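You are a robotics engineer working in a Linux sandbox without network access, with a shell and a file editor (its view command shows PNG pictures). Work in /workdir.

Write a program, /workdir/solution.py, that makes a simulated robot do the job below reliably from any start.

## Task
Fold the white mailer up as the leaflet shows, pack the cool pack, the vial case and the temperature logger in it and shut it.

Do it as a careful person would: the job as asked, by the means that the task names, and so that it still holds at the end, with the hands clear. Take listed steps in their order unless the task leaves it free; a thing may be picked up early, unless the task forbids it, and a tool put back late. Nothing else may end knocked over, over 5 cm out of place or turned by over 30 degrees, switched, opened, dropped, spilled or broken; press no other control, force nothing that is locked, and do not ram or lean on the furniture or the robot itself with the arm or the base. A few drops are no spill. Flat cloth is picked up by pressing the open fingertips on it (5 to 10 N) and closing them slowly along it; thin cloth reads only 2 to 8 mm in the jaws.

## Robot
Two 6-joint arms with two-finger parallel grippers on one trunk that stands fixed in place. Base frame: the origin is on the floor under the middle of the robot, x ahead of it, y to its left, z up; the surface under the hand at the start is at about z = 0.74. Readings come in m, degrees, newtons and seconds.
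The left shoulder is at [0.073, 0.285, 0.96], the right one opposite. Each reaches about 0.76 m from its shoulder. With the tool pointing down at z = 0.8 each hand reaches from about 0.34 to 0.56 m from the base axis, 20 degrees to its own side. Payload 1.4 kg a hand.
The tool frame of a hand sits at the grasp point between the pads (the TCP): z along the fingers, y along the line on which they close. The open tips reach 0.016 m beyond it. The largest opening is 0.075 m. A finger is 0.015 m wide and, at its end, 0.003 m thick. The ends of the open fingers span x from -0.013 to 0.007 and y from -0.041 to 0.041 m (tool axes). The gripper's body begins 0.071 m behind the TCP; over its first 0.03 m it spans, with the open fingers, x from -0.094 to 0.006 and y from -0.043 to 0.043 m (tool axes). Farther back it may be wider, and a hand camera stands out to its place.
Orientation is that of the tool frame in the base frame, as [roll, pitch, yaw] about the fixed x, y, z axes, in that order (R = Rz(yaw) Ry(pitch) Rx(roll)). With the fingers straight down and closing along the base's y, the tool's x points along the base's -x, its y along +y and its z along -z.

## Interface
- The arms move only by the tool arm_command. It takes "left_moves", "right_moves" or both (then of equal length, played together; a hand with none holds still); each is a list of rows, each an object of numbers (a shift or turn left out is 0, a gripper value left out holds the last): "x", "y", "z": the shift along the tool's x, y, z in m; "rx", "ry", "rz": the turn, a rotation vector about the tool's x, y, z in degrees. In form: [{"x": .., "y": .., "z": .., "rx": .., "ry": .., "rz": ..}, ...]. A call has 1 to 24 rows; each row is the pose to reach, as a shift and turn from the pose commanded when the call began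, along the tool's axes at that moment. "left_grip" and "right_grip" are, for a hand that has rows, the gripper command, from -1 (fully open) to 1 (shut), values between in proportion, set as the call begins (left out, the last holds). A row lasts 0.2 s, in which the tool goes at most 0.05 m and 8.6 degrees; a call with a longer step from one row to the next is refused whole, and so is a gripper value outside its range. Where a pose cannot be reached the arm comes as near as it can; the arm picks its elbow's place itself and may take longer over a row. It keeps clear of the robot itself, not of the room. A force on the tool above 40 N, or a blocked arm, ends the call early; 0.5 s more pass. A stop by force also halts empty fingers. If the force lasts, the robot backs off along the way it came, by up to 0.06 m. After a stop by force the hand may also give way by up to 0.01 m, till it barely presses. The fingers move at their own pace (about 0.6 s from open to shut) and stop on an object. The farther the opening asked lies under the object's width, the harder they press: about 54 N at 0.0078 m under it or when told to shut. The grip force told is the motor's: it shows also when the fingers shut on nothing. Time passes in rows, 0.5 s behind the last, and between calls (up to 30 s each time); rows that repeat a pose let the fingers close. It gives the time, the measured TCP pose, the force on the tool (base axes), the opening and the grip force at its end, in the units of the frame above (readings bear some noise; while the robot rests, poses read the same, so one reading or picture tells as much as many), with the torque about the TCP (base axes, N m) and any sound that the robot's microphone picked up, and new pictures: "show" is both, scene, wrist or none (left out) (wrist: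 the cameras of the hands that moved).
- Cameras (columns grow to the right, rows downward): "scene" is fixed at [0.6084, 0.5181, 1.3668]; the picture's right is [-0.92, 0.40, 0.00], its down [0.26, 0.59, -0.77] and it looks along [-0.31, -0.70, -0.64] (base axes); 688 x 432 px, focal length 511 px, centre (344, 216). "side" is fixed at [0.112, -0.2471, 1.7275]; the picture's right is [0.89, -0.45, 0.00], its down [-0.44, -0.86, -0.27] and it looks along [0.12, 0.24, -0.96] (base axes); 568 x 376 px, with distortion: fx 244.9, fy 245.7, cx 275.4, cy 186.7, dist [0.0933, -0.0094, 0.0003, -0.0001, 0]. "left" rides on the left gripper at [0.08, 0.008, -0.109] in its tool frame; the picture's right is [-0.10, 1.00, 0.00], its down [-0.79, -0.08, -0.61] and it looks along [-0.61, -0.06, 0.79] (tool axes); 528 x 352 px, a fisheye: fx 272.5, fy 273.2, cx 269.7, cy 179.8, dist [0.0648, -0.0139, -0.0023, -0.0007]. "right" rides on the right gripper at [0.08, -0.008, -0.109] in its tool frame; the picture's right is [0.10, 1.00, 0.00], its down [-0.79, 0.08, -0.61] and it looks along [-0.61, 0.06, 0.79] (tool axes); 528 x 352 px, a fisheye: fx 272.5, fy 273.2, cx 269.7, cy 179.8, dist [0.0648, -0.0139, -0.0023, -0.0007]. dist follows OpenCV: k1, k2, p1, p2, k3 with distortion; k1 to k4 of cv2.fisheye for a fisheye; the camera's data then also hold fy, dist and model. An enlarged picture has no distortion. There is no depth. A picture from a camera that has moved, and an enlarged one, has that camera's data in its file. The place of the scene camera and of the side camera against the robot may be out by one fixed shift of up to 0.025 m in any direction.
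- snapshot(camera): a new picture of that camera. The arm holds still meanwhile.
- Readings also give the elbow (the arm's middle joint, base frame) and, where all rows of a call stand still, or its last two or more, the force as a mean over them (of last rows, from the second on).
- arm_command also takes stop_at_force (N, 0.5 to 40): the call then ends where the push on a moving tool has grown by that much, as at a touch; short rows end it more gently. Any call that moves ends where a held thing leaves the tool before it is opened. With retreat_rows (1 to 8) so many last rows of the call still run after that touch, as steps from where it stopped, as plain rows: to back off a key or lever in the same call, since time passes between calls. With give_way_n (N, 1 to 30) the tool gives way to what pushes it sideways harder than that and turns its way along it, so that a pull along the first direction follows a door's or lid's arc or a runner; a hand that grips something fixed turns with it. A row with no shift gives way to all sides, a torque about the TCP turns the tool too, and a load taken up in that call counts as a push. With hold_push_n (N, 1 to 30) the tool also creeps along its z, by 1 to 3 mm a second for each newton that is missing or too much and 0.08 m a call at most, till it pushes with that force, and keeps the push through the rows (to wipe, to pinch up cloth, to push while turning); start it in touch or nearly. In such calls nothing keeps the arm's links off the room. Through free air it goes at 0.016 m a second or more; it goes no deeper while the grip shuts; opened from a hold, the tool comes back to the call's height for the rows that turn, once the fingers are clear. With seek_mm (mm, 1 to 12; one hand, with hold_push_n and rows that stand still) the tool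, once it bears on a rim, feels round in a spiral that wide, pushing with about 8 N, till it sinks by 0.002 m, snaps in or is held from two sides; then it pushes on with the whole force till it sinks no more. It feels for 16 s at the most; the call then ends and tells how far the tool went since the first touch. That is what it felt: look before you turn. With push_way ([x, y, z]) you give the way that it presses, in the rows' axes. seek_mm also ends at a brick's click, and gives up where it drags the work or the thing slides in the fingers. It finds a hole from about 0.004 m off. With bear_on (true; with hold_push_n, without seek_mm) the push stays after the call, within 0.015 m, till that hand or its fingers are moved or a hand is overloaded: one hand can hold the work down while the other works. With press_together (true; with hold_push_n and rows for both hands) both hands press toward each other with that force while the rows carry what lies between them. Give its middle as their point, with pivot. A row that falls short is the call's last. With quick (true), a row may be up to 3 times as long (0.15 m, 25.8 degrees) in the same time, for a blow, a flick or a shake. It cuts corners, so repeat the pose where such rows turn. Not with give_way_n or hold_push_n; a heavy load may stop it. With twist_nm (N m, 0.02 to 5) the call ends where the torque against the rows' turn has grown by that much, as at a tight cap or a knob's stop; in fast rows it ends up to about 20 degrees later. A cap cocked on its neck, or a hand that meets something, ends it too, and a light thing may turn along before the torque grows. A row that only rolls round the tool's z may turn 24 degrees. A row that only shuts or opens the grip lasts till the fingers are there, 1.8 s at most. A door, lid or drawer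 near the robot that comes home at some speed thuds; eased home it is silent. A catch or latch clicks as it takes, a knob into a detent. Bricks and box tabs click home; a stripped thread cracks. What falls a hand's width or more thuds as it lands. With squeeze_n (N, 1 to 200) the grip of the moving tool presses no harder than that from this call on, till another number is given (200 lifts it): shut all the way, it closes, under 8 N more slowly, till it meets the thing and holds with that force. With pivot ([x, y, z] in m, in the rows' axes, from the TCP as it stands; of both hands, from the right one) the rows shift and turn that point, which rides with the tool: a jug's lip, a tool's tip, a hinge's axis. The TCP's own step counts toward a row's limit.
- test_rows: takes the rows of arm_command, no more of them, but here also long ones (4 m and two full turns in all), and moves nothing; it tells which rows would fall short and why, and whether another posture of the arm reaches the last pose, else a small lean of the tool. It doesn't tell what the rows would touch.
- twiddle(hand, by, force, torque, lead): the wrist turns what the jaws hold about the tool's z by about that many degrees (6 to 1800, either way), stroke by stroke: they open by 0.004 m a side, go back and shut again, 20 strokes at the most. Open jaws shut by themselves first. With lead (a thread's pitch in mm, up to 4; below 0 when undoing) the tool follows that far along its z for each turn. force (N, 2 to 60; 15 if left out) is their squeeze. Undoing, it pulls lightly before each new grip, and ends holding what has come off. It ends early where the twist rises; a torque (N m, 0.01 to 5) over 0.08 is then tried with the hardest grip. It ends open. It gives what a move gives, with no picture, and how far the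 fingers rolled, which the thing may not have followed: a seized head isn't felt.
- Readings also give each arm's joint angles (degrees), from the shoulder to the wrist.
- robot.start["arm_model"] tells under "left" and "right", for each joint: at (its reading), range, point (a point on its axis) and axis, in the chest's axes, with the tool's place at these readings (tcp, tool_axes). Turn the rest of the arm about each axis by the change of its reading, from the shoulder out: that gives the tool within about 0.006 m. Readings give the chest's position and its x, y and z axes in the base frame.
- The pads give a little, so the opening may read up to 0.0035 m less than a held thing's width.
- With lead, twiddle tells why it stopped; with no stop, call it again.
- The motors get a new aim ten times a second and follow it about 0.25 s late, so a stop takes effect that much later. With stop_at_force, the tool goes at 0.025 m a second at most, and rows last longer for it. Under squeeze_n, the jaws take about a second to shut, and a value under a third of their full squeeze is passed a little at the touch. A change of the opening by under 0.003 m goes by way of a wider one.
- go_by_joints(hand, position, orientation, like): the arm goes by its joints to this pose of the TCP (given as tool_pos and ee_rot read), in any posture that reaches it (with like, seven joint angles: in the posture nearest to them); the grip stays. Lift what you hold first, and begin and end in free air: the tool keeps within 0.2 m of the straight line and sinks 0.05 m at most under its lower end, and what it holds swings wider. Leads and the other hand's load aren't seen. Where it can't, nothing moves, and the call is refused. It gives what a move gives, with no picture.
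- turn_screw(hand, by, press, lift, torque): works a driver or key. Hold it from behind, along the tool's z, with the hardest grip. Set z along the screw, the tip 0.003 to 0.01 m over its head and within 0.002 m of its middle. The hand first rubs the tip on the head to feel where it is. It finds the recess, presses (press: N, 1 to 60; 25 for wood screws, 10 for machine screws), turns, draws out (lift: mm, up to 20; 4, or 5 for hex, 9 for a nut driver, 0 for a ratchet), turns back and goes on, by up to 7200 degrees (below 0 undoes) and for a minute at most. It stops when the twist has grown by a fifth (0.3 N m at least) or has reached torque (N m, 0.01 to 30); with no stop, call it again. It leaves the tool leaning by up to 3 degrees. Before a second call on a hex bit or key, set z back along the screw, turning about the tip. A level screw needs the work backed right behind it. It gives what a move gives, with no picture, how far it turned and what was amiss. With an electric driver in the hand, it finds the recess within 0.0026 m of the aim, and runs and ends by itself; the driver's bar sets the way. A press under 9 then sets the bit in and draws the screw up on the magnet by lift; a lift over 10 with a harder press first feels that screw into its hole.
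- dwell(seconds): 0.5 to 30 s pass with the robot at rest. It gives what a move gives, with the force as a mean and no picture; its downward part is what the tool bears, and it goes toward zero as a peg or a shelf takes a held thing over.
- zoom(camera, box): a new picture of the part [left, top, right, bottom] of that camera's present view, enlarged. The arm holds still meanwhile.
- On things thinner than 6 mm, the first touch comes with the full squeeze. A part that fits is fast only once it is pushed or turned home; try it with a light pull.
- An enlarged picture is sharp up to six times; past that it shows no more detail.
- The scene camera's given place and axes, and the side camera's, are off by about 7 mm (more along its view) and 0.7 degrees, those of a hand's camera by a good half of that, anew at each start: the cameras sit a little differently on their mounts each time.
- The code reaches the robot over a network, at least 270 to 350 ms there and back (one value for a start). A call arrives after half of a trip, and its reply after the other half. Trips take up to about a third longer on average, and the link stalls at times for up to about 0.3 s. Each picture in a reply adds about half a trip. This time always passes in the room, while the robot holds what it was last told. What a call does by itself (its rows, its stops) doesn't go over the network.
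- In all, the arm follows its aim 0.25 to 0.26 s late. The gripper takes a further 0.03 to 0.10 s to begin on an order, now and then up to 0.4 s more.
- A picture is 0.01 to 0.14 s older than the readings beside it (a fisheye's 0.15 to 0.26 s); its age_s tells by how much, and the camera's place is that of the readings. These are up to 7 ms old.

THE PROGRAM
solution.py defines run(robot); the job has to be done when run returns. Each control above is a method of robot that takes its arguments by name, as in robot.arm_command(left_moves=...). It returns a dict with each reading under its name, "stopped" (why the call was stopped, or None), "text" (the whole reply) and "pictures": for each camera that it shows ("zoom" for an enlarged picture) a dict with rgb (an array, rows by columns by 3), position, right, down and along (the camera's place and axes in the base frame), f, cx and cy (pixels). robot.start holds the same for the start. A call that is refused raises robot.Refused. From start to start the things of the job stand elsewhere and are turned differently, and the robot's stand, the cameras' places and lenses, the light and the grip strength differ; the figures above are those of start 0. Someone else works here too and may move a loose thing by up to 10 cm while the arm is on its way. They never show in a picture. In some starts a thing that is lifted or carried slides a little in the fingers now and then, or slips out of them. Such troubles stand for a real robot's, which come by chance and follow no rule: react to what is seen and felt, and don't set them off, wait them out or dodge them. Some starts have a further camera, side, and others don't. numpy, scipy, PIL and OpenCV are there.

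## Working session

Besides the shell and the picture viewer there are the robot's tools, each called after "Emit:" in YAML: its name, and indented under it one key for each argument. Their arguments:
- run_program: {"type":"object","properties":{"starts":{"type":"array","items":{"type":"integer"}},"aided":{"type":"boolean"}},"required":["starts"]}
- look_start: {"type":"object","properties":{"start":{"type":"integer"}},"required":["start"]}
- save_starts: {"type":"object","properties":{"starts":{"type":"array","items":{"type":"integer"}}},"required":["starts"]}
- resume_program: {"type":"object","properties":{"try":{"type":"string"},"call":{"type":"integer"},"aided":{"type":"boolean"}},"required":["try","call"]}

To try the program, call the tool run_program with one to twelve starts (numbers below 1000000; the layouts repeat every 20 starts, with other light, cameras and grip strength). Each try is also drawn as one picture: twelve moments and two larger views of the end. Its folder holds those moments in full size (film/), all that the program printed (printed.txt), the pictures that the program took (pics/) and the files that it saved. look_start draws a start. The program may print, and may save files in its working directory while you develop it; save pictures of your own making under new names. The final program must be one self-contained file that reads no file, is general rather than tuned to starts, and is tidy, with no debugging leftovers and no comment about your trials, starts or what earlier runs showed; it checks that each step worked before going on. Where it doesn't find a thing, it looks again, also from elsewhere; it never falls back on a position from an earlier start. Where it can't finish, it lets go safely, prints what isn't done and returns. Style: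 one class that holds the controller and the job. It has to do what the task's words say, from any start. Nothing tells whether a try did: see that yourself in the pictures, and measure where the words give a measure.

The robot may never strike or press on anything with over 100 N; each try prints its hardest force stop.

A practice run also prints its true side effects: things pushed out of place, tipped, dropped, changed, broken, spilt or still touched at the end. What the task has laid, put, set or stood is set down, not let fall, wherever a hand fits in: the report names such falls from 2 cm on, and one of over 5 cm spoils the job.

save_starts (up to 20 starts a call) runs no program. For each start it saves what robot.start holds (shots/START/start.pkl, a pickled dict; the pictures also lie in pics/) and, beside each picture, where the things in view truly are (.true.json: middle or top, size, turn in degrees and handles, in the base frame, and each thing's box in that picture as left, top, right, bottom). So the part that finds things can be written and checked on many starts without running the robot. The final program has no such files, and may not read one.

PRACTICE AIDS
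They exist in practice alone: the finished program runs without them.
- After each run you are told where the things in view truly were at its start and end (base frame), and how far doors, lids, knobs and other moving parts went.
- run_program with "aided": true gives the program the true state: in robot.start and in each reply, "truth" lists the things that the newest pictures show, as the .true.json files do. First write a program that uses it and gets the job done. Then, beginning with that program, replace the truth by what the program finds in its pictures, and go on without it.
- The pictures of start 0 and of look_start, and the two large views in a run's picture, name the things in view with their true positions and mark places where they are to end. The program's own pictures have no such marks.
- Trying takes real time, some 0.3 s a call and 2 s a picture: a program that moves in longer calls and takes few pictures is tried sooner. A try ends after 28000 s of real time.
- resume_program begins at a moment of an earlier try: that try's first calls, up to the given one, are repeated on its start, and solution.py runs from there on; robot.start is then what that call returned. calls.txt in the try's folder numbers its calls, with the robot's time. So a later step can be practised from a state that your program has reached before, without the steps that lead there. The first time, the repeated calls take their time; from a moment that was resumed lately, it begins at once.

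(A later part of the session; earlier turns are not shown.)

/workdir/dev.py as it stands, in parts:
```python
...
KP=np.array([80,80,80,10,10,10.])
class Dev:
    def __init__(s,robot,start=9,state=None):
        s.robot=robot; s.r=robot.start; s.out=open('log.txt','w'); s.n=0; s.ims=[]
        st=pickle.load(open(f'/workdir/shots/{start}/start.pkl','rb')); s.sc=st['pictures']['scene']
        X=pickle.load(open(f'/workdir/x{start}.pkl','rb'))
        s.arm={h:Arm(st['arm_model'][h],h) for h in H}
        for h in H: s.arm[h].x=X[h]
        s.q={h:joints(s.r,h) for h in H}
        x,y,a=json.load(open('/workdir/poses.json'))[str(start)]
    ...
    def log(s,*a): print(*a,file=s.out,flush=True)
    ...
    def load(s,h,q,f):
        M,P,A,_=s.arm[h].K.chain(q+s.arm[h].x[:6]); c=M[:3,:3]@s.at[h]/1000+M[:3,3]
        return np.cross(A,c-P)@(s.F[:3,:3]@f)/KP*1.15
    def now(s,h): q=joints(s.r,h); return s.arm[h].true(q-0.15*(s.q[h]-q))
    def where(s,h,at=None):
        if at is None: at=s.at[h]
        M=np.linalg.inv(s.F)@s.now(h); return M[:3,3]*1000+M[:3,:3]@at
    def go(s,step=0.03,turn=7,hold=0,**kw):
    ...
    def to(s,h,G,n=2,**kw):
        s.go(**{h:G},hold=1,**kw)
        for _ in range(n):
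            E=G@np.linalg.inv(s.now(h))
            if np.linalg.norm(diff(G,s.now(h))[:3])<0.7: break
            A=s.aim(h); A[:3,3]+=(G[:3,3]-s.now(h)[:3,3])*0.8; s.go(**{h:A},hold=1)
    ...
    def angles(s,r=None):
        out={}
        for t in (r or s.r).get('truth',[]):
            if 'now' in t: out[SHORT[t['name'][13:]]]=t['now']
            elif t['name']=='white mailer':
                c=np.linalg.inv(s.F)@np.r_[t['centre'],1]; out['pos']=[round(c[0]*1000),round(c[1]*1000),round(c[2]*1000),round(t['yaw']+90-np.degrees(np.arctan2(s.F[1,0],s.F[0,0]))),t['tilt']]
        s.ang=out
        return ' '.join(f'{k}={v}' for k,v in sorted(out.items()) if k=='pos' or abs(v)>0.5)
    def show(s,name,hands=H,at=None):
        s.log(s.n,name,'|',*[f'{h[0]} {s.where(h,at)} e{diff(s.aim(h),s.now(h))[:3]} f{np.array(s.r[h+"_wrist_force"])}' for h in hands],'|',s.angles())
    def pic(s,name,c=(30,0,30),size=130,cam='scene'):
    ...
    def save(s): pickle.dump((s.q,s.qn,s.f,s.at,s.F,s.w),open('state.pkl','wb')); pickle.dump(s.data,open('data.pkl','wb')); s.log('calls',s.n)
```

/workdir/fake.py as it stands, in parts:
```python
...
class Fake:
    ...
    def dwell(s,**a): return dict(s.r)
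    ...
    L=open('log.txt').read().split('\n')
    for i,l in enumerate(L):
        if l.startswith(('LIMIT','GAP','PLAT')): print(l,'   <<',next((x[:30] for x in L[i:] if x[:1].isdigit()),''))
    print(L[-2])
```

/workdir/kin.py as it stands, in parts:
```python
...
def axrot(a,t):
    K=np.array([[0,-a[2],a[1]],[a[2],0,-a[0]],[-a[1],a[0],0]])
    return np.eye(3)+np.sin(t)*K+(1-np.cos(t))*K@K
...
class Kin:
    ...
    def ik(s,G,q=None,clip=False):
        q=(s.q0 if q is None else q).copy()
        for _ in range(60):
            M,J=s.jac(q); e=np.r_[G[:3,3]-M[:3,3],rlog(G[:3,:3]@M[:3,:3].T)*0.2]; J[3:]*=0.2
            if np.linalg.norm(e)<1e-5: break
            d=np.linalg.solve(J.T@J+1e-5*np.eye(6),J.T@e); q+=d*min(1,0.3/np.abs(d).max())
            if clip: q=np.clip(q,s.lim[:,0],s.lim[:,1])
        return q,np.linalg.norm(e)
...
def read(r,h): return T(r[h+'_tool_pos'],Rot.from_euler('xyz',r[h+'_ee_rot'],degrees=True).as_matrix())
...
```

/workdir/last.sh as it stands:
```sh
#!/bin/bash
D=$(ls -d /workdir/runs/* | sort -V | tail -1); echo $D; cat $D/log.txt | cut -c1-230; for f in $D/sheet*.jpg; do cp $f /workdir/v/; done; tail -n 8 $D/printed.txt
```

```bash
cd /workdir; python3 - <<'EOF'
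s=open('dev.py').read()
s=s.replace("/KP*1.15","/KP*(1+FLEX)").replace("q-0.15*(s.q[h]-q)","q-FLEX*(s.q[h]-q)").replace("class Dev:","FLEX=np.array([.03,.03,.03,.13,.13,.13])\nclass Dev:")
open('dev.py','w').write(s)
EOF
cat > solution.py <<'EOF'
import sys; sys.path.insert(0,'/workdir')
from dev import *
def run(robot):
    d=Dev(robot)
    RL=ori([0,-0.55,-1],[0,1,0])
    t=np.radians(25)
    RR=ori([0,np.sin(t),-np.cos(t)],[-1,0,0])
    at=d.at['right']=np.array([-1,-20,16])
    U=76
    d.go(right=d.P([U,-150,120],RR,at),right_grip=1-2*40/75)
    d.go(left=d.P([U-10,50,120],RL),left_grip=-1)
    d.to('left',d.P([U-10,50,14],RL))
    d.go(left=[d.P([U-10,50,5],RL),(d.P([U-10,50,5],RL),(0,0,-20))],hold=2); d.show('press',['left'])
    d.to('right',d.P([U,-146,8],RR,at))
    def E(a,n,t,r=48):
        c,s=np.cos(np.radians(a)),np.sin(np.radians(a))
        return d.P([U,-90-r*c,1+r*s],RR,at),(0,n*c+t*s,-n*s+t*c)
    for k in range(2):
        d.go(right=[d.P([U,-147,8],RR,at),(d.P([U,-145,1],RR,at),(0,0,-3))],hold=2); d.show('down',['right'])
        d.go(right=[E(0,3,-2),E(0,10,-2)],hold=1); d.show('push',['right'])
        for a in (10,25,35,45,55) if k==0 else (10,25,40,55,70):
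            d.go(right=E(a,10,1.0) if k==0 else E(a,6-a/14,2,46-a/7),hold=1); d.show('lift %d'%a,['right'])
        d.go(right=d.P([U,-160,45],RR,at),hold=1); d.show('release',['right'])
    d.pic('released',(U,-120,10),60)
    d.go(right=d.P([U,-160,40],RR,at),right_grip=1,hold=4)
    at=d.at['right']=np.array([-1,3,16])
    RR=ori([0,0.9,-1],[-1,0,0])
    d.to('right',d.P([U,-150,12],RR,at))
    def P(a,r=36,f=0):
        c,s=np.cos(np.radians(a)),np.sin(np.radians(a))
        return d.P([U,-90-r*c-2*s,1.5+r*s-2*c],RR,at),(0,f*s,f*c)
    d.go(right=[d.P([U,-137,12],RR,at),d.P([U,-128,20],RR,at)])
    for a in (75,90,105,120,135,150,165):
        d.go(right=[P(b,f=2) for b in range(max(30,a-60),a+1,15)],hold=2); d.show('fold %d'%a,['right'])
        d.go(right=[P(b) for b in range(a,max(30,a-75)-1,-15)],hold=2); d.show('   back',['right'])
    d.r=robot.dwell(seconds=20); d.show('dwell')
    d.pic('end',(U,-100,10),60)
    # front wall
    d.go(right=d.P([U,-160,100],RR,at),left=[d.P([U-10,50,5],RL),d.P([U-10,50,60],RL)])
    t=np.radians(20); RR=ori([np.sin(t),0,-np.cos(t)],[0,-1,0])
    at=d.at['right']=np.array([-1,-np.sign(RR[0,1])*15,16]); V=-35
    d.go(right=d.P([-120,-100,100],RR,at),right_grip=1-2*30/75)
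    RL=ori([0,-0.7,-1],[0,1,0])
    d.to('left',d.P([25,V,14],RL))
    d.go(left=[d.P([25,V,5],RL),(d.P([25,V,5],RL),(0,0,-30))],hold=2); d.show('press',['left'])
    def E(a,n,t,r=58.5):
        c,s=np.cos(np.radians(a)),np.sin(np.radians(a))
        return d.P([-51.5-r*c,V,1+r*s],RR,at),(n*c+t*s,0,-n*s+t*c)
    d.go(right=d.P([-118,V,40],RR,at)); d.to('right',d.P([-118,V,8],RR,at))
    d.go(right=[(d.P([-116,V,1],RR,at),(0,0,-3))],hold=2); d.show('down',['right'])
    d.go(right=[E(0,3,-2),E(0,15,-2)],hold=1); d.show('push',['right'])
    for a in (5,15,25,35,45):
        d.go(right=E(a,15,3.0),hold=1); d.show('lift %d'%a,['right'])
    d.go(right=d.P([-130,V,45],RR,at),hold=1); d.show('release',['right'])
    d.pic('end',(-60,V,10),80)
    d.save()
EOF
python3 fake.py
```

```text
GAP 8    << 47 down | r [-120.5  -37.4   -
GAP -8    << 48 push | r [-37.9 -23.1  29.6
GAP -15    << 49 lift 5 | r [-32.  -21.5  44
GAP -17    << 50 lift 15 | r [-33.4 -23.1  4
GAP -19    << 51 lift 25 | r [-35.1 -24.6  5
GAP -21    << 52 lift 35 | r [-37.3 -26.2  5
GAP -22    << 53 lift 45 | r [-40.1 -28.2  4
GAP -4    << 54 release | r [-130.   -35.  
calls 55
```

```bash
cd /workdir; sed -i 's/RL=ori(\[0,-0.7,-1\],\[0,1,0\])/RL=ori([0,-1.2,-1],[0,1,0])/; s/d.P(\[25,V,/d.P([35,V+10,/g; s/V=-35/V=-50/' solution.py; python3 fake.py
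```

```text
GAP 4    << 48 push | r [-38.8 -36.1  30.2
GAP -2    << 49 lift 5 | r [-32.9 -34.6  44
GAP -1    << 50 lift 15 | r [-34.3 -36.1  4
GAP 0    << 51 lift 25 | r [-35.9 -37.6  5
GAP 1    << 52 lift 35 | r [-38.1 -39.3  5
GAP 2    << 53 lift 45 | r [-40.8 -41.3  5
calls 55
```

```bash
cd /workdir; sed -i 's/d.P(\[35,V+10,/d.P([0,V+60,/g; s/RL=ori(\[0,-1.2,-1\]/RL=ori([0,-0.9,-1]/' solution.py; python3 fake.py
```

```text
calls 55
```

Emit:
run_program:
  starts: [9]
  aided: true

```text
start 9: the program ran to its end; ended at 135 s after 65 calls; force stops 0; side effects: sm box is still touched; picture: runs/018_start9/film.png
truly, at the start (base frame, m): white mailer middle [0.355, 0.002, 0.741], turned -94.0 degrees; cool pack middle [0.512, 0.362, 0.748], turned 169.0 degrees; white mailer inside top [0.359, 0.002, 0.743], turned -94.0 degrees; vial case middle [0.294, -0.297, 0.749], turned 171.0 degrees; temperature logger middle [0.497, -0.34, 0.748], turned 153.0 degrees; white mailer left front ear middle [0.284, 0.12, 0.741], turned to -0.0 degrees (shut 90.0, open 0.0); white mailer left outer wall middle [0.364, 0.125, 0.741], turned to -0.0 degrees (shut 90.0, open 0.0); white mailer left wall top middle [0.367, 0.157, 0.741], turned to -0.0 degrees (shut 90.0, open 0.0); white mailer left inner wall middle [0.369, 0.189, 0.741], turned to -0.0 degrees (shut 90.0, open 0.0); white mailer front wall middle [0.275, 0.008, 0.741], turned to 0.0 degrees (shut 90.0, open 0.0); white mailer right wall top middle [0.344, -0.153, 0.741], turned to -0.0 degrees (shut 90.0, open 0.0); white mailer right inner wall middle [0.342, -0.185, 0.741], turned to -0.0 degrees (shut 90.0, open 0.0); white mailer right outer wall middle [0.346, -0.121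, 0.741], turned to -0.0 degrees (shut 90.0, open 0.0); white mailer right front ear middle [0.268, -0.104, 0.741], turned to -0.0 degrees (shut 90.0, open 0.0); white mailer left back ear middle [0.443, 0.108, 0.741], turned to 0.0 degrees (shut 90.0, open 0.0); white mailer right back ear middle [0.427, -0.116, 0.741], turned to 0.0 degrees (shut 90.0, open 0.0)
truly, at the end (base frame, m): white mailer middle [0.358, 0.003, 0.741], turned -94.0 degrees; cool pack middle [0.512, 0.362, 0.748], turned 169.0 degrees; white mailer inside top [0.362, 0.002, 0.743], turned -94.0 degrees; vial case middle [0.294, -0.297, 0.749], turned 171.0 degrees; temperature logger middle [0.497, -0.34, 0.748], turned 153.0 degrees; white mailer back wall middle [0.439, -0.003, 0.742], turned to 0.1 degrees (shut 90.0, open 0.0); white mailer front wall middle [0.277, 0.008, 0.742], turned to 0.2 degrees (shut 90.0, open 0.0); white mailer right front ear middle [0.271, -0.104, 0.742], turned to 0.1 degrees (shut 90.0, open 0.0); white mailer left outer wall middle [0.366, 0.125, 0.742], turned to 0.2 degrees (shut 90.0, open 0.0); white mailer left back ear middle [0.444, 0.109, 0.742], turned to 0.4 degrees (shut 90.0, open 0.0); white mailer left front ear middle [0.286, 0.12, 0.742], turned to 0.0 degrees (shut 90.0, open 0.0); white mailer left wall top middle [0.368, 0.158, 0.742], turned to -0.0 degrees (shut 90.0, open 0.0); white mailer right outer wall middle [0.349, -0.12, 0.742], turned to 0.3 degrees (shut 90.0, open 0.0); white mailer right back ear middle [0.429, -0.115, 0.742], turned to 0.2 degrees (shut 90.0, open 0.0); white mailer lid middle [0.518, -0.008, 0.742], turned to 0.0 degrees (shut 90.0, open 0.0); white mailer left inner wall middle [0.37, 0.19, 0.742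], turned to -0.0 degrees (shut 90.0, open 0.0)
truly, parts that move: white mailer left front ear turns from 90 (shut) to 0 (open) degrees: -0 at the start, -0 to -0 on the way, 0 at the end; white mailer left outer wall turns from 90 (shut) to 0 (open) degrees: -0 at the start, -0 to 0.2 on the way, 0.2 at the end; white mailer left wall top turns from 90 (shut) to 0 (open) degrees: -0 at the start, -0 to -0 on the way, -0 at the end; white mailer left inner wall turns from 90 (shut) to 0 (open) degrees: -0 at the start, -0 to -0 on the way, -0 at the end; white mailer front wall turns from 90 (shut) to 0 (open) degrees: 0 at the start, 0 to 0.3 on the way, 0.2 at the end; white mailer right wall top turns from 90 (shut) to 0 (open) degrees: -0 at the start, -0 to -0 on the way, -0 at the end; white mailer right inner wall turns from 90 (shut) to 0 (open) degrees: -0 at the start, -0 to -0 on the way, -0 at the end; white mailer right outer wall turns from 90 (shut) to 0 (open) degrees: -0 at the start, -0 to 0.3 on the way, 0.3 at the end
```

```bash
cd /workdir; ./last.sh
```

```text
/workdir/runs/018_start9
6 press | l [64.2 52.2  6. ] e[-1.5  2.1  1.1] f[-3.5  0.3 20.5] | pos=[0, 0, 2, 0, 0]
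10 down | r [  74.1 -147.9    1.6] e[-2.  -2.5  0.5] f[-2.2 -0.6  4.5] | pos=[0, 0, 2, 0, 0]
11 push | r [  74.8 -136.2    1.2] e[-1.2  1.8  0.3] f[ -2.  -10.    0.7] | pos=[0, 0, 2, 0, 0]
12 lift 10 | r [  75.2 -136.3    3. ] e[-0.7  1.  -6.3] f[-0.1 -8.8 -0.1] | Rbe=2.1 pos=[0, 0, 2, 0, 0]
13 lift 25 | r [  75.6 -134.7   11.4] e[-0.6 -1.  -9.9] f[-0.5 -9.6 -0.3] | Rbe=11.8 pos=[0, 0, 2, 0, 0]
14 lift 35 | r [ 73.1 -98.6  25.2] e[-1.3 28.7 -2.4] f[-3.7 -0.9  1.1] | pos=[0, 0, 2, 0, 0]
15 lift 45 | r [ 73.6 -95.   28.9] e[-0.7 26.8 -5.1] f[2.1 0.9 0. ] | pos=[0, 0, 2, 0, 0]
16 lift 55 | r [ 71.5 -96.5  27.5] e[ -3.4  19.8 -12.2] f[ 0.9  0.1 -0.8] | pos=[0, 0, 2, 0, 0]
17 release | r [  75.5 -157.5   43.6] e[-0.3  2.3 -1.4] f[ 3.4  0.  -1.4] | pos=[0, 0, 2, 0, 0]
18 down | r [  75.7 -149.7    1.4] e[-0.6 -4.3  0.3] f[-1.2 -1.7  4.9] | pos=[1, 0, 2, 0, 0]
19 push | r [ 75.7 -93.2  16.3] e[ 1.8 40.6 16.9] f[-2.2  0.3 -0.5] | pos=[1, 0, 2, 0, 0]
20 lift 10 | r [  77.1 -102.6   20.6] e[ 2.8 28.3 13. ] f[ 0.1  0.5 -0.3] | pos=[1, 0, 2, 0, 0]
21 lift 25 | r [  77.4 -104.5   24.9] e[ 2.6 21.6  6.9] f[-0.1  0.8 -0.7] | pos=[1, 0, 2, 0, 0]
22 lift 40 | r [  76.4 -102.2   30.2] e[ 1.5 16.9  4.1] f[ 0.4 -0.5 -0.3] | pos=[1, 0, 2, 0, 0]
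23 lift 55 | r [ 75.8 -98.1  32.9] e[ 0.7 12.4  1.3] f[-0.6  0.1 -0.4] | pos=[1, 0, 2, 0, 0]
24 lift 70 | r [ 74.5 -91.   35.5] e[-0.9 10.4  1.1] f[-3.6 -1.2  0.9] | pos=[1, 0, 2, 0, 0]
25 release | r [  77.1 -158.2   43.9] e[ 1.3  1.5 -1. ] f[0.7 0.3 0.3] | pos=[1, 0, 2, 0, 0]
26 PIC released pos=[1, 0, 2, 0, 0]
32 fold 75 | r [ 73.8 -93.8  39.6] e[-1.5  7.2  3.3] f[ 0.   0.2 -0.7] | pos=[1, 0, 2, 0, 0]
33    back | r [  75.9 -119.9   20.9] e[0.1 2.3 3.1] f[-1.1  0.5  0.8] | pos=[1, 0, 2, 0, 0]
34 fold 90 | r [ 71.3 -85.3  38.5] e[-3.9  6.7  0.6] f[-0.3 -0.1 -0.3] | pos=[1, 0, 2, 0, 0]
35    back | r [  75.1 -121.4   20.7] e[-0.8  0.9  2.9] f[-1.4  0.8  0.4] | pos=[1, 0, 2, 0, 0]
36 fold 105 | r [ 73.2 -76.   41.1] e[-2.2  6.5  3.9] f[-1.4 -0.3  0.2] | pos=[1, 0, 2, 0, 0]
37    back | r [  76.1 -121.    19.1] e[0.2 1.1 1.4] f[0.  0.7 0.5] | pos=[1, 0, 2, 0, 0]
38 fold 120 | r [ 73.6 -70.   35.5] e[-1.9  3.7  1.7] f[-1.3 -1.3  1.6] | pos=[1, 0, 2, 0, 0]
39    back | r [  77.4 -115.4   27.9] e[1.6 1.4 2.4] f[-0.1 -0.1  0.7] | pos=[1, 0, 2, 0, 0]
40 fold 135 | r [ 73.9 -65.3  29.2] e[-1.9  0.8  0.9] f[-2.1  0.5  0.1] | pos=[1, 0, 2, 0, 0]
41    back | r [  76.2 -108.4   31.7] e[0.3 1.4 0. ] f[1.1 0.4 0.6] | pos=[1, 0, 2, 0, 0]
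42 fold 150 | r [ 72.8 -61.5  18.5] e[-3.2 -1.4 -2.6] f[-1.4 -0.7  0.3] | pos=[1, 0, 2, 0, 0]
43    back | r [ 75.  -99.3  33. ] e[-0.8  2.1 -2.6] f[ 0.6  1.3 -1.3] | pos=[1, 0, 2, 0, 0]
44 fold 165 | r [ 71.8 -58.7   7.7] e[-4.3 -2.5 -4.8] f[-0.5 -0.6  1.3] | pos=[1, 0, 2, 0, 0]
45    back | r [ 74.9 -90.2  35.2] e[-0.9  1.9 -2.2] f[ 0.8  0.  -0.8] | pos=[1, 0, 2, 0, 0]
45 dwell | l [64.8 52.4  6. ] e[-0.9  2.2  1.2] f[-2.   1.  20.4] r [ 75.  -90.9  35.5] e[-0.9  1.2 -1.8] f[0.3 0.7 0. ] | pos=[1, 0, 2, 0, 0]
46 PIC end pos=[1, 0, 2, 0, 0]
51 press | l [-2.2 11.   3.7] e[-2.   1.1 -1.2] f[ 0.5 -0.8 29.2] | pos=[1, 0, 1, 0, 0]
56 down | r [-119.3  -52.     1.9] e[-3.2 -1.7  0.8] f[-1.  -1.5  2.2] | pos=[1, 0, 1, 0, 0]
57 push | r [-73.2 -47.8  16.5] e[33.8  0.1 16.6] f[-8.3 -0.8  0.3] | pos=[2, 1, 1, 0, 0]
58 lift 5 | r [-70.7 -49.4  18.3] e[35.6 -1.1 13.3] f[-6.9  0.7 -4.4] | pos=[2, 1, 1, 0, 0]
59 lift 15 | r [-70.4 -50.4  20.4] e[34.1 -2.   5.4] f[-7.7  0.9 -5.9] | pos=[2, 1, 1, 0, 0]
60 lift 25 | r [-72.6 -51.8  24.7] e[29.  -2.8  0. ] f[-7.6  0.6 -5.7] | pos=[2, 1, 1, 0, 0]
61 lift 35 | r [-75.3 -52.7  27.1] e[21.8 -3.2 -6.6] f[-7.   0.6 -5.9] | pos=[2, 1, 1, 0, 0]
62 lift 45 | r [-77.9 -53.1  28.3] e[ 13.5  -2.9 -13.6] f[-7.8  1.4 -3.8] | pos=[3, 1, 1, 0, 0]
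63 release | r [-127.9  -48.9   44.8] e[ 2.   1.1 -0.1] f[ 1.1  1.4 -1.5] | pos=[3, 1, 1, 0, 0]
64 PIC end pos=[3, 1, 1, 0, 0]
calls 64
```

```bash
cd /workdir; cat > solution.py <<'EOF'
import sys; sys.path.insert(0,'/workdir')
from dev import *
def pry(d,h,c,o,L,xd,S=12,Pn=22,angs=(8,16,24,32)):
    c=np.r_[c,0.]; o=np.r_[o,0.]; ax=np.cross(o,[0,0,1.])
    R0=ori([0,0,-1],np.r_[xd,0]); sg=np.sign(R0[:,1]@o)
    A=c+o*(L-70)+[0,0,3]
    def G(a,w=75,up=0):
        d.at[h]=np.array([-1,-sg*w/2,16])
        return d.P(A+[0,0,up],axrot(ax,np.radians(a))@R0,d.at[h])
    def sh(n): d.log(d.n,n,'A',d.where(h),'B',d.where(h,np.array([-1,sg*d.r[h+'_gripper_width']*500,16])),'w %.1f S %.1f'%(d.r[h+'_gripper_width']*1000,d.r[h+'_gripper_force']),np.array(d.r[h+'_wrist_force']),d.angles())
    d.go(**{h:G(-3,up=60),h+'_grip':-1}); d.to(h,G(-3,up=7))
    d.go(**{h:[G(-3),(G(-4),(0,0,-Pn))]},hold=1); sh('press')
    d.go(**{h:(G(-4,70),(0,0,-Pn)),h+'_grip':1},squeeze_n=S,hold=6); sh('squeeze')
    for a in angs:
        d.go(**{h:(G(a,70),(0,0,-Pn))},hold=1); sh('roll %d'%a)
    d.pic('rolled',c+o*30,70)
    d.go(**{h:(G(a,75),(0,0,-Pn)),h+'_grip':-1},hold=3); sh('open')
    d.go(**{h:[G(a),G(a,up=60)]}); sh('up')
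def run(robot):
    d=Dev(robot)
    d.go(left=d.P([0,250,200],DOWN))
    pry(d,'right',(76,-90),(0,-1),48,(-1,0),S=8,Pn=18,angs=(8,16,24,32,40))
    pry(d,'right',(-51.5,-45),(-1,0),58.5,(0,-1),S=18,Pn=28,angs=(8,16,24,30))
    d.save()
EOF
python3 fake.py
```

```text
LIMIT right [ 35.4  86.3  29.7  82.5 110.2  47.4] 0.007292142728620055    << 10 roll 40 A [ 75.7 -51.5 -68.
LIMIT right [ 36.4  87.1  29.4  84.  111.8  50.1] 0.01815029755305813    << 10 roll 40 A [ 75.7 -51.5 -68.
LIMIT right [ 36.4  87.2  29.3  84.  111.8  50.1] 0.018189540810051488    << 10 roll 40 A [ 75.7 -51.5 -68.
LIMIT right [ 36.2  87.1  29.2  84.4 112.   49.9] 0.01699937188365153    << 12 open A [ 76.8 -51.1 -68.5] 
LIMIT right [ 36.2  87.2  29.1  84.4 112.   49.9] 0.017033911671183434    << 12 open A [ 76.8 -51.1 -68.5] 
LIMIT right [ 36.2  87.2  28.9  84.5 112.   49.9] 0.017067608774111707    << 12 open A [ 76.8 -51.1 -68.5] 
LIMIT right [ 36.2  87.3  28.8  84.6 112.   49.9] 0.017100608929829165    << 12 open A [ 76.8 -51.1 -68.5] 
LIMIT right [ 36.2  96.    7.9  98.7 113.   49.1] 0.0016155737655977314    << 13 up A [156.    1.6  27.4] B 
LIMIT right [ 36.2  94.8   7.4 102.5 113.9  48.4] 0.008698253432863729    << 13 up A [156.    1.6  27.4] B 
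LIMIT right [ 36.2  93.6   6.8 106.2 114.9  47.6] 0.013785246187596271    << 13 up A [156.    1.6  27.4] B 
LIMIT right [ 36.2  92.4   6.3 110.  115.9  46.8] 0.018871187523358594    << 13 up A [156.    1.6  27.4] B 
LIMIT right [ 36.2  89.2   6.1 113.2 115.9  46.8] 0.02039478709639862    << 13 up A [156.    1.6  27.4] B 
LIMIT right [ 36.2  86.1   6.  116.4 115.9  46.8] 0.023542973633323142    << 13 up A [156.    1.6  27.4] B 
LIMIT right [ 37.8  94.8 -12.9 123.8 115.4  40.6] 1.314183739796682e-07    << 18 press A [ -66.7  -19.5 -199
LIMIT right [ 39.4  99.3 -23.2 126.8 114.6  34.5] 2.259441098329677e-07    << 18 press A [ -66.7  -19.5 -199
LIMIT right [ 40.9 102.7 -31.3 128.8 113.6  28.5] 3.0122303782886365e-08    << 18 press A [ -66.7  -19.5 -199
LIMIT right [ 42.5 105.4 -38.1 130.2 112.3  22.6] 5.117083550100241e-06    << 18 press A [ -66.7  -19.5 -199
LIMIT right [ 44.  107.7 -44.1 131.2 110.9  16.7] 2.618429348905166e-06    << 18 press A [ -66.7  -19.5 -199
LIMIT right [ 45.4 109.7 -49.4 132.1 109.1  11. ] 1.5982249068222938e-06    << 18 press A [ -66.7  -19.5 -199
LIMIT right [ 46.8 111.4 -54.3 132.9 107.2   5.4] 1.1011799042997284e-06    << 18 press A [ -66.7  -19.5 -199
LIMIT right [ 48.2 112.9 -58.7 133.6 105.1  -0.1] 8.297301763189373e-07    << 18 press A [ -66.7  -19.5 -199
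LIMIT right [ 49.5 114.2 -62.7 134.2 102.8  -5.6] 6.674102814126214e-07    << 18 press A [ -66.7  -19.5 -199
LIMIT right [ 50.7 115.4 -66.4 134.9 100.4 -10.9] 5.629312380648509e-07    << 18 press A [ -66.7  -19.5 -199
LIMIT right [ 51.9 116.4 -69.8 135.5  97.8 -16.2] 4.924249856676136e-07    << 18 press A [ -66.7  -19.5 -199
LIMIT right [ 53.  117.3 -72.9 136.2  95.1 -21.4] 4.4450988482167257e-07    << 18 press A [ -66.7  -19.5 -199
LIMIT right [ 54.  118.1 -75.6 136.8  92.3 -26.6] 4.1356403050150265e-07    << 18 press A [ -66.7  -19.5 -199
LIMIT right [ 54.9 118.9 -78.1 137.5  89.3 -31.8] 3.965049859897106e-07    << 18 press A [ -66.7  -19.5 -199
LIMIT right [ 55.  123.9 -80.1 134.4  89.3 -31.8] 2.822855824420171e-06    << 18 press A [ -66.7  -19.5 -199
LIMIT right [ 55.  128.8 -81.4 130.8  89.3 -31.8] 2.5111521071184247e-06    << 18 press A [ -66.7  -19.5 -199
LIMIT right [ 55.  128.8 -81.4 130.8  89.3 -31.8] 4.156137958676797e-06    << 18 press A [ -66.7  -19.5 -199
LIMIT right [ 55.  124.4 -81.  134.8  89.3 -31.8] 1.3081552981162958e-06    << 18 press A [ -66.7  -19.5 -199
LIMIT right [ 55.  119.7 -80.  138.5  89.3 -31.8] 1.4733213935454203e-06    << 18 press A [ -66.7  -19.5 -199
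LIMIT right [ 55.  114.8 -78.3 141.8  89.3 -31.8] 1.6863232198302207e-06    << 18 press A [ -66.7  -19.5 -199
LIMIT right [ 55.  109.8 -76.1 144.6  89.3 -31.8] 1.90782435954383e-06    << 18 press A [ -66.7  -19.5 -199
LIMIT right [ 55.  104.7 -73.4 146.9  89.3 -31.8] 2.121373116716425e-06    << 18 press A [ -66.7  -19.5 -199
LIMIT right [ 55.   99.5 -70.  148.8  89.3 -31.8] 2.334169313520732e-06    << 18 press A [ -66.7  -19.5 -199
LIMIT right [ 55.   99.5 -70.  148.8  89.3 -31.8] 2.4904247699597297e-06    << 18 press A [ -66.7  -19.5 -199
LIMIT right [ 55.   97.6 -74.2 154.9  89.3 -31.8] 3.54745404230951e-06    << 18 press A [ -66.7  -19.5 -199
LIMIT right [ 55.   95.1 -77.6 160.8  89.3 -31.8] 3.3078827944649095e-06    << 18 press A [ -66.7  -19.5 -199
LIMIT right [ 55.   92.1 -80.4 166.7  89.3 -31.8] 3.0557427794112647e-06    << 18 press A [ -66.7  -19.5 -199
LIMIT right [ 55.   88.5 -82.5 172.3  89.3 -31.8] 2.7446581765697733e-06    << 18 press A [ -66.7  -19.5 -199
LIMIT right [ 55.   88.5 -82.5 172.3  89.3 -31.8] 8.325859140872084e-07    << 18 press A [ -66.7  -19.5 -199
GAP -8    << 18 press A [ -66.7  -19.5 -199
LIMIT right [ 55.   94.1 -85.  169.3  89.3 -31.8] 3.659157064309317e-06    << 18 press A [ -66.7  -19.5 -199
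LIMIT right [ 55.   99.7 -86.9 165.6  89.3 -31.8] 3.29181500693036e-06    << 18 press A [ -66.7  -19.5 -199
LIMIT right [ 55.  105.  -88.2 161.5  89.3 -31.8] 2.8343191151000046e-06    << 18 press A [ -66.7  -19.5 -199
LIMIT right [ 55.  110.1 -88.8 157.   89.3 -31.8] 2.382516625469523e-06    << 18 press A [ -66.7  -19.5 -199
LIMIT right [ 55.  115.  -88.7 152.   89.3 -31.8] 2.1419004895644748e-06    << 18 press A [ -66.7  -19.5 -199
LIMIT right [ 55.  119.4 -87.9 146.8  89.3 -31.8] 2.298071635380401e-06    << 18 press A [ -66.7  -19.5 -199
LIMIT right [ 55.  123.5 -86.5 141.3  89.3 -31.8] 2.7714807995514633e-06    << 18 press A [ -66.7  -19.5 -199
LIMIT right [ 55.  127.1 -84.4 135.6  89.3 -31.8] 3.3463232124840933e-06    << 18 press A [ -66.7  -19.5 -199
LIMIT right [ 55.  130.1 -81.7 129.8  89.3 -31.8] 3.88476309230523e-06    << 18 press A [ -66.7  -19.5 -199
LIMIT right [ 55.1 131.3 -81.3 129.4  87.6 -31.6] 5.131089762122828e-06    << 18 press A [ -66.7  -19.5 -199
LIMIT right [ 55.1 132.5 -81.  129.1  85.9 -31.5] 5.141220938361014e-06    << 18 press A [ -66.7  -19.5 -199
LIMIT right [ 55.2 133.8 -80.7 128.8  84.1 -31.3] 5.149935957432055e-06    << 18 press A [ -66.7  -19.5 -199
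LIMIT right [ 55.3 135.  -80.3 128.5  82.3 -31.1] 5.158763066989442e-06    << 18 press A [ -66.7  -19.5 -199
LIMIT right [ 55.3 136.2 -80.  128.2  80.5 -31. ] 5.1676609407913616e-06    << 18 press A [ -66.7  -19.5 -199
LIMIT right [ 55.4 137.4 -79.6 127.9  78.7 -30.8] 5.176628214629914e-06    << 18 press A [ -66.7  -19.5 -199
LIMIT right [ 55.4 137.4 -79.6 127.9  78.7 -30.8] 4.305121316803925e-06    << 18 press A [ -66.7  -19.5 -199
LIMIT right [ 55.1 137.2 -79.3 127.6  79.1 -31.1] 8.181544501683541e-09    << 19 squeeze A [ -65.9  -20.8 -1
LIMIT right [ 55.1 137.2 -79.3 127.6  79.1 -31.1] 4.354384499883444e-06    << 19 squeeze A [ -65.9  -20.8 -1
LIMIT right [ 55.1 137.2 -79.3 127.6  79.1 -31.1] 4.356147383149898e-06    << 19 squeeze A [ -65.9  -20.8 -1
LIMIT right [ 55.1 137.2 -79.3 127.6  79.1 -31.1] 4.356043709745118e-06    << 19 squeeze A [ -65.9  -20.8 -1
LIMIT right [ 55.1 137.2 -79.3 127.6  79.1 -31.1] 4.356043636292887e-06    << 19 squeeze A [ -65.9  -20.8 -1
LIMIT right [ 55.1 137.2 -79.3 127.6  79.1 -31.1] 4.356043638750969e-06    << 19 squeeze A [ -65.9  -20.8 -1
LIMIT right [ 55.1 137.2 -79.3 127.6  79.1 -31.1] 4.3560436389491246e-06    << 19 squeeze A [ -65.9  -20.8 -1
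LIMIT right [ 52.6 134.9 -75.  126.7  76.7 -34.5] 2.195169115662569e-06    << 20 roll 8 A [ -48.6  -28.1 -20
LIMIT right [ 50.2 132.6 -70.2 125.2  74.6 -37.9] 1.9248662605380425e-06    << 20 roll 8 A [ -48.6  -28.1 -20
LIMIT right [ 50.2 132.6 -70.2 125.2  74.6 -37.9] 4.3801044547184754e-06    << 20 roll 8 A [ -48.6  -28.1 -20
LIMIT right [ 48.6 131.1 -66.7 123.9  73.3 -40.4] 4.3403672599735924e-07    << 21 roll 16 A [ -37.   -32.4 -2
LIMIT right [ 47.1 129.6 -63.  122.4  72.  -42.9] 4.420989142572413e-07    << 21 roll 16 A [ -37.   -32.4 -2
LIMIT right [ 47.1 129.6 -63.  122.4  72.  -42.9] 5.0461484837742335e-06    << 21 roll 16 A [ -37.   -32.4 -2
LIMIT right [ 45.7 128.1 -58.9 120.6  70.8 -45.5] 4.972391466649885e-07    << 22 roll 24 A [ -25.9  -35.8 -2
LIMIT right [ 44.4 126.6 -54.6 118.7  69.7 -48.2] 5.752155972355649e-07    << 22 roll 24 A [ -25.9  -35.8 -2
LIMIT right [ 44.4 126.6 -54.6 118.7  69.7 -48.2] 6.041209773696691e-06    << 22 roll 24 A [ -25.9  -35.8 -2
LIMIT right [ 42.5 124.3 -47.4 115.5  68.  -52.4] 3.029089657808939e-06    << 23 roll 30 A [ -18.3  -37.6 -2
LIMIT right [ 42.5 124.3 -47.4 115.5  68.  -52.4] 6.881690774253823e-06    << 23 roll 30 A [ -18.3  -37.6 -2
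LIMIT right [ 42.7 124.4 -48.  116.2  67.7 -52.2] 9.589626198461275e-06    << 25 open A [ -18.   -36.  -210.
LIMIT right [ 42.7 124.4 -48.  116.2  67.7 -52.2] 6.821876814671539e-06    << 25 open A [ -18.   -36.  -210.
LIMIT right [ 42.7 124.4 -48.  116.2  67.7 -52.2] 6.8045091614250305e-06    << 25 open A [ -18.   -36.  -210.
LIMIT right [ 42.7 124.4 -48.  116.2  67.7 -52.2] 6.80446430741526e-06    << 25 open A [ -18.   -36.  -210.
LIMIT right [ 42.7 123.3 -48.4 119.2  67.2 -51.5] 6.773884466042472e-06    << 26 up A [  16.5   15.  -144.1]
LIMIT right [ 42.7 122.1 -48.7 122.1  66.8 -50.8] 6.810427773531613e-06    << 26 up A [  16.5   15.  -144.1]
LIMIT right [ 42.7 120.9 -49.1 125.1  66.4 -50.2] 6.8103203960773795e-06    << 26 up A [  16.5   15.  -144.1]
LIMIT right [ 42.7 119.8 -49.4 128.1  65.9 -49.5] 6.810392059310553e-06    << 26 up A [  16.5   15.  -144.1]
LIMIT right [ 42.7 118.6 -49.8 131.   65.5 -48.9] 6.8104651477419765e-06    << 26 up A [  16.5   15.  -144.1]
LIMIT right [ 42.7 117.4 -50.2 134.   65.  -48.2] 6.810538235033976e-06    << 26 up A [  16.5   15.  -144.1]
LIMIT right [ 42.7 112.9 -48.8 137.2  65.  -48.3] 3.193772841356008e-06    << 26 up A [  16.5   15.  -144.1]
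LIMIT right [ 42.7 108.  -46.6 139.9  65.  -48.3] 3.6783695593906372e-06    << 26 up A [  16.5   15.  -144.1]
calls 26
```

```bash
cd /workdir; python3 - <<'EOF'
s=open('kin.py').read()
s=s.replace("            if clip: q=","            q[2]=max(q[2],0.5)\n            if clip: q=")
open('kin.py','w').write(s)
s=open('fake.py').read()
s=s.replace("    for i,l in enumerate(L):\n        if l.startswith(('LIMIT','GAP','PLAT')): print(l,'   <<',next((x[:30] for x in L[i:] if x[:1].isdigit()),''))","    seen={}\n    for i,l in enumerate(L):\n        if l.startswith(('LIMIT','GAP','PLAT')): seen[l[:3],next((x[:20] for x in L[i:] if x[:1].isdigit()),'')]=l\n    for k in list(seen)[:8]: print(k[1],'>>',seen[k][:70])")
open('fake.py','w').write(s)
EOF
sed -i "s/pry(d,'right',(76,-90)/pry(d,'right',(-76,-90)/" solution.py; python3 fake.py; python3 -c "
import pickle;m=pickle.load(open('/workdir/shots/9/start.pkl','rb'))['arm_model']['right'];print(m['range'])"
```

```text
4 press A [ -86.4 -1 >> PLATFORM -3
5 squeeze A [ -86.1  >> PLATFORM -2
6 roll 8 A [-75.8 -8 >> PLATFORM 3
13 up A [-74.6 -66.1 >> LIMIT right [ 50.1  51.2  75.3  88.  108.5  59.9] 3.326574219188848e-0
calls 24
[[-148.0, 173.0], [-88.0, 118.0], [0.0, 0.0], [2.0, 175.0], [-88.0, 88.0], [2.0, 178.0], [-118.0, 118.0]]
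```

```bash
cd /workdir; sed -i "s/pry(d,'right',(-76,-90)/pry(d,'right',(72,-90)/; s/angs=(8,16,24,32,40)/angs=(8,16,24,30)/; s/d.go(\*\*{h:\[G(a),G(a,up=60)\]})/d.go(**{h:[G(a),G(a,up=5),G(0,up=60)]})/" solution.py; python3 fake.py
```

```text
calls 23
```

Emit:
run_program:
  starts: [9]
  aided: true

```text
start 9: the program ran to its end; ended at 50 s after 26 calls; force stops 1, the hardest at 40 N; side effects: none; picture: runs/019_start9/film.png
truly, at the start (base frame, m): white mailer middle [0.355, 0.002, 0.741], turned -94.0 degrees; cool pack middle [0.512, 0.362, 0.748], turned 169.0 degrees; white mailer inside top [0.359, 0.002, 0.743], turned -94.0 degrees; vial case middle [0.294, -0.297, 0.749], turned 171.0 degrees; temperature logger middle [0.497, -0.34, 0.748], turned 153.0 degrees; white mailer left front ear middle [0.284, 0.12, 0.741], turned to -0.0 degrees (shut 90.0, open 0.0); white mailer left outer wall middle [0.364, 0.125, 0.741], turned to -0.0 degrees (shut 90.0, open 0.0); white mailer left wall top middle [0.367, 0.157, 0.741], turned to -0.0 degrees (shut 90.0, open 0.0); white mailer left inner wall middle [0.369, 0.189, 0.741], turned to -0.0 degrees (shut 90.0, open 0.0); white mailer front wall middle [0.275, 0.008, 0.741], turned to 0.0 degrees (shut 90.0, open 0.0); white mailer right wall top middle [0.344, -0.153, 0.741], turned to -0.0 degrees (shut 90.0, open 0.0); white mailer right inner wall middle [0.342, -0.185, 0.741], turned to -0.0 degrees (shut 90.0, open 0.0); white mailer right outer wall middle [0.346, -0.121, 0.741], turned to -0.0 degrees (shut 90.0, open 0.0); white mailer right front ear middle [0.268, -0.104, 0.741], turned to -0.0 degrees (shut 90.0, open 0.0); white mailer left back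 ear middle [0.443, 0.108, 0.741], turned to 0.0 degrees (shut 90.0, open 0.0); white mailer right back ear middle [0.427, -0.116, 0.741], turned to 0.0 degrees (shut 90.0, open 0.0)
truly, at the end (base frame, m): white mailer middle [0.356, -0.005, 0.742], turned -95.0 degrees; cool pack middle [0.512, 0.362, 0.748], turned 169.0 degrees; white mailer inside top [0.36, -0.005, 0.743], turned -95.0 degrees; vial case middle [0.294, -0.297, 0.749], turned 171.0 degrees; temperature logger middle [0.497, -0.34, 0.748], turned 153.0 degrees; white mailer front wall middle [0.275, 0.001, 0.742], turned to 0.4 degrees (shut 90.0, open 0.0); white mailer right front ear middle [0.268, -0.111, 0.742], turned to 0.3 degrees (shut 90.0, open 0.0); white mailer right outer wall middle [0.346, -0.128, 0.742], turned to 0.3 degrees (shut 90.0, open 0.0); white mailer right wall top middle [0.343, -0.16, 0.742], turned to -0.0 degrees (shut 90.0, open 0.0); white mailer left front ear middle [0.285, 0.113, 0.742], turned to 0.0 degrees (shut 90.0, open 0.0); white mailer back wall middle [0.437, -0.011, 0.742], turned to -0.0 degrees (shut 90.0, open 0.0); white mailer right inner wall middle [0.341, -0.192, 0.742], turned to -0.0 degrees (shut 90.0, open 0.0); white mailer right back ear middle [0.426, -0.123, 0.744], turned to 6.2 degrees (shut 90.0, open 0.0); white mailer left outer wall middle [0.365, 0.118, 0.742], turned to 0.1 degrees (shut 90.0, open 0.0); white mailer left wall top middle [0.368, 0.15, 0.742], turned to -0.1 degrees (shut 90.0, open 0.0); white mailer left inner wall middle [0.371, 0.182, 0.742], turned to -0.0 degrees (shut 90.0, open 0.0)
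truly, parts that move: white mailer left front ear turns from 90 (shut) to 0 (open) degrees: -0 at the start, -0 to -0 on the way, 0 at the end; white mailer left outer wall turns from 90 (shut) to 0 (open) degrees: -0 at the start, -0 to 0.1 on the way, 0.1 at the end; white mailer left wall top turns from 90 (shut) to 0 (open) degrees: -0 at the start, -0.1 to -0 on the way, -0.1 at the end; white mailer left inner wall turns from 90 (shut) to 0 (open) degrees: -0 at the start, -0 to -0 on the way, -0 at the end; white mailer front wall turns from 90 (shut) to 0 (open) degrees: 0 at the start, 0 to 0.4 on the way, 0.4 at the end; white mailer right wall top turns from 90 (shut) to 0 (open) degrees: -0 at the start, -0 to -0 on the way, -0 at the end; white mailer right inner wall turns from 90 (shut) to 0 (open) degrees: -0 at the start, -0 to -0 on the way, -0 at the end; white mailer right outer wall turns from 90 (shut) to 0 (open) degrees: -0 at the start, -0 to 0.3 on the way, 0.3 at the end
```

```bash
cd /workdir; ./last.sh
```

```text
/workdir/runs/019_start9
5 press A [ 70.9 -69.4   3.1] B [  70.9 -144.2    0.1] w 74.8 S 0.0 [ 0.8  2.9 18. ] pos=[0, 0, 1, 0, 0]
6 squeeze A [ 70.7 -70.9   2.7] B [  70.7 -139.5   -0.2] w 67.3 S 11.6 [ 0.3  0.4 17.7] pos=[0, -2, 2, 0, 0]
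7 roll 8 A [ 69.3 -69.5   3.1] B [  69.6 -137.1   12.5] w 66.4 S 7.8 [-1.5 -0.5 17.5] Rbe=15.0 pos=[0, -2, 2, 0, 0]
8 roll 16 A [ 73.2 -56.   -2.4] B [ 72.7 -98.9   8.2] w 18.4 S 0.1 [-3.8  1.1 16.1] Rbe=6.2 pos=[1, -5, 2, 0, 0]
9 roll 24 A [ 74.2 -52.4  -8.1] B [ 73.6 -85.3   4.4] w 0.5 S 0.1 [-2.1  0.4 13.8] Rbe=6.2 pos=[3, -8, 2, 0, 0]
10 roll 30 A [ 74.3 -54.4 -11. ] B [ 73.5 -85.6   5.1] w 0.3 S 0.1 [-2.  -0.2 13.6] Rbe=6.2 pos=[3, -8, 2, 0, 0]
11 PIC rolled Rbe=6.2 pos=[3, -8, 2, 0, 0]
12 open A [ 70.5 -83.7   6. ] B [  71.6 -145.8   46.8] w 73.7 S 0.0 [ 0.7 -3.1 18.6] Rbe=6.2 pos=[3, -8, 2, 0, 0]
13 up A [ 71.7 -67.4  61.6] B [  71.7 -142.4   62. ] w 75.0 S 0.2 [ 3.1  1.8 -0.2] Rbe=6.2 pos=[2, -7, 2, -1, 0]
18 press A [-42.8 -48.8   1.7] B [-117.5  -48.8   -0.8] w 74.6 S 0.1 [ 1.9 -1.2 28. ] Rbe=6.2 pos=[2, -7, 1, -1, 0]
  NOTE ['stops so far: 1, the hardest at 40 N', 'stopped in row 4 (right hand): the force on the tool passed its limit at 40 N (the readings are from after the stop); the commanded pose is now the measured one']
  STOP stopped in row 4 (right hand): the force on the tool passed its limit at 40 N (the readings are from after the stop); the commanded pose is now the measured one
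19 squeeze A [-42.7 -46.3   3.6] B [-111.8  -46.1    0.8] w 68.4 S 0.0 [0.9 1.2 0.4] Rbe=6.2 pos=[2, -7, 2, -1, 0]
  NOTE ['stops so far: 1, the hardest at 40 N']
20 roll 8 A [-42.8 -48.8   2.1] B [-111.8  -48.5   11.6] w 69.2 S 0.0 [-0.9 -1.2 29.1] Rbe=6.2 pos=[2, -7, 1, -1, 0]
  NOTE ['stops so far: 1, the hardest at 40 N']
21 roll 16 A [-44.7 -48.8   3.1] B [-111.4  -48.5   22.3] w 68.8 S 0.0 [ 0.5  0.1 29.7] Rbe=6.2 pos=[2, -7, 1, -1, 0]
  NOTE ['stops so far: 1, the hardest at 40 N']
22 roll 24 A [-45.  -49.2   4.6] B [-107.9  -48.3   33.2] w 68.2 S 0.1 [-1.6 -0.1 29.9] Rbe=6.2 pos=[2, -7, 1, -1, 0]
  NOTE ['stops so far: 1, the hardest at 40 N']
23 roll 30 A [-45.6 -49.6   5.6] B [-105.1  -48.3   40.5] w 68.1 S 0.0 [-2.  -1.2 28.4] Rbe=6.2 pos=[2, -7, 1, -1, 0]
24 PIC rolled Rbe=6.2 pos=[2, -7, 1, -1, 0]
  NOTE ['stops so far: 1, the hardest at 40 N']
25 open A [-46.6 -49.5   5.7] B [-110.1  -48.2   44.1] w 73.6 S 0.1 [ 1.2  0.2 30.5] Rbe=6.2 pos=[2, -7, 1, -1, 0]
  NOTE ['stops so far: 1, the hardest at 40 N']
26 up A [-43.  -44.6  55. ] B [-117.8  -44.8   57.6] w 74.7 S 0.0 [ 1.5  1.  -0.9] Rbe=6.2 pos=[2, -7, 2, -1, 0]
calls 26
```

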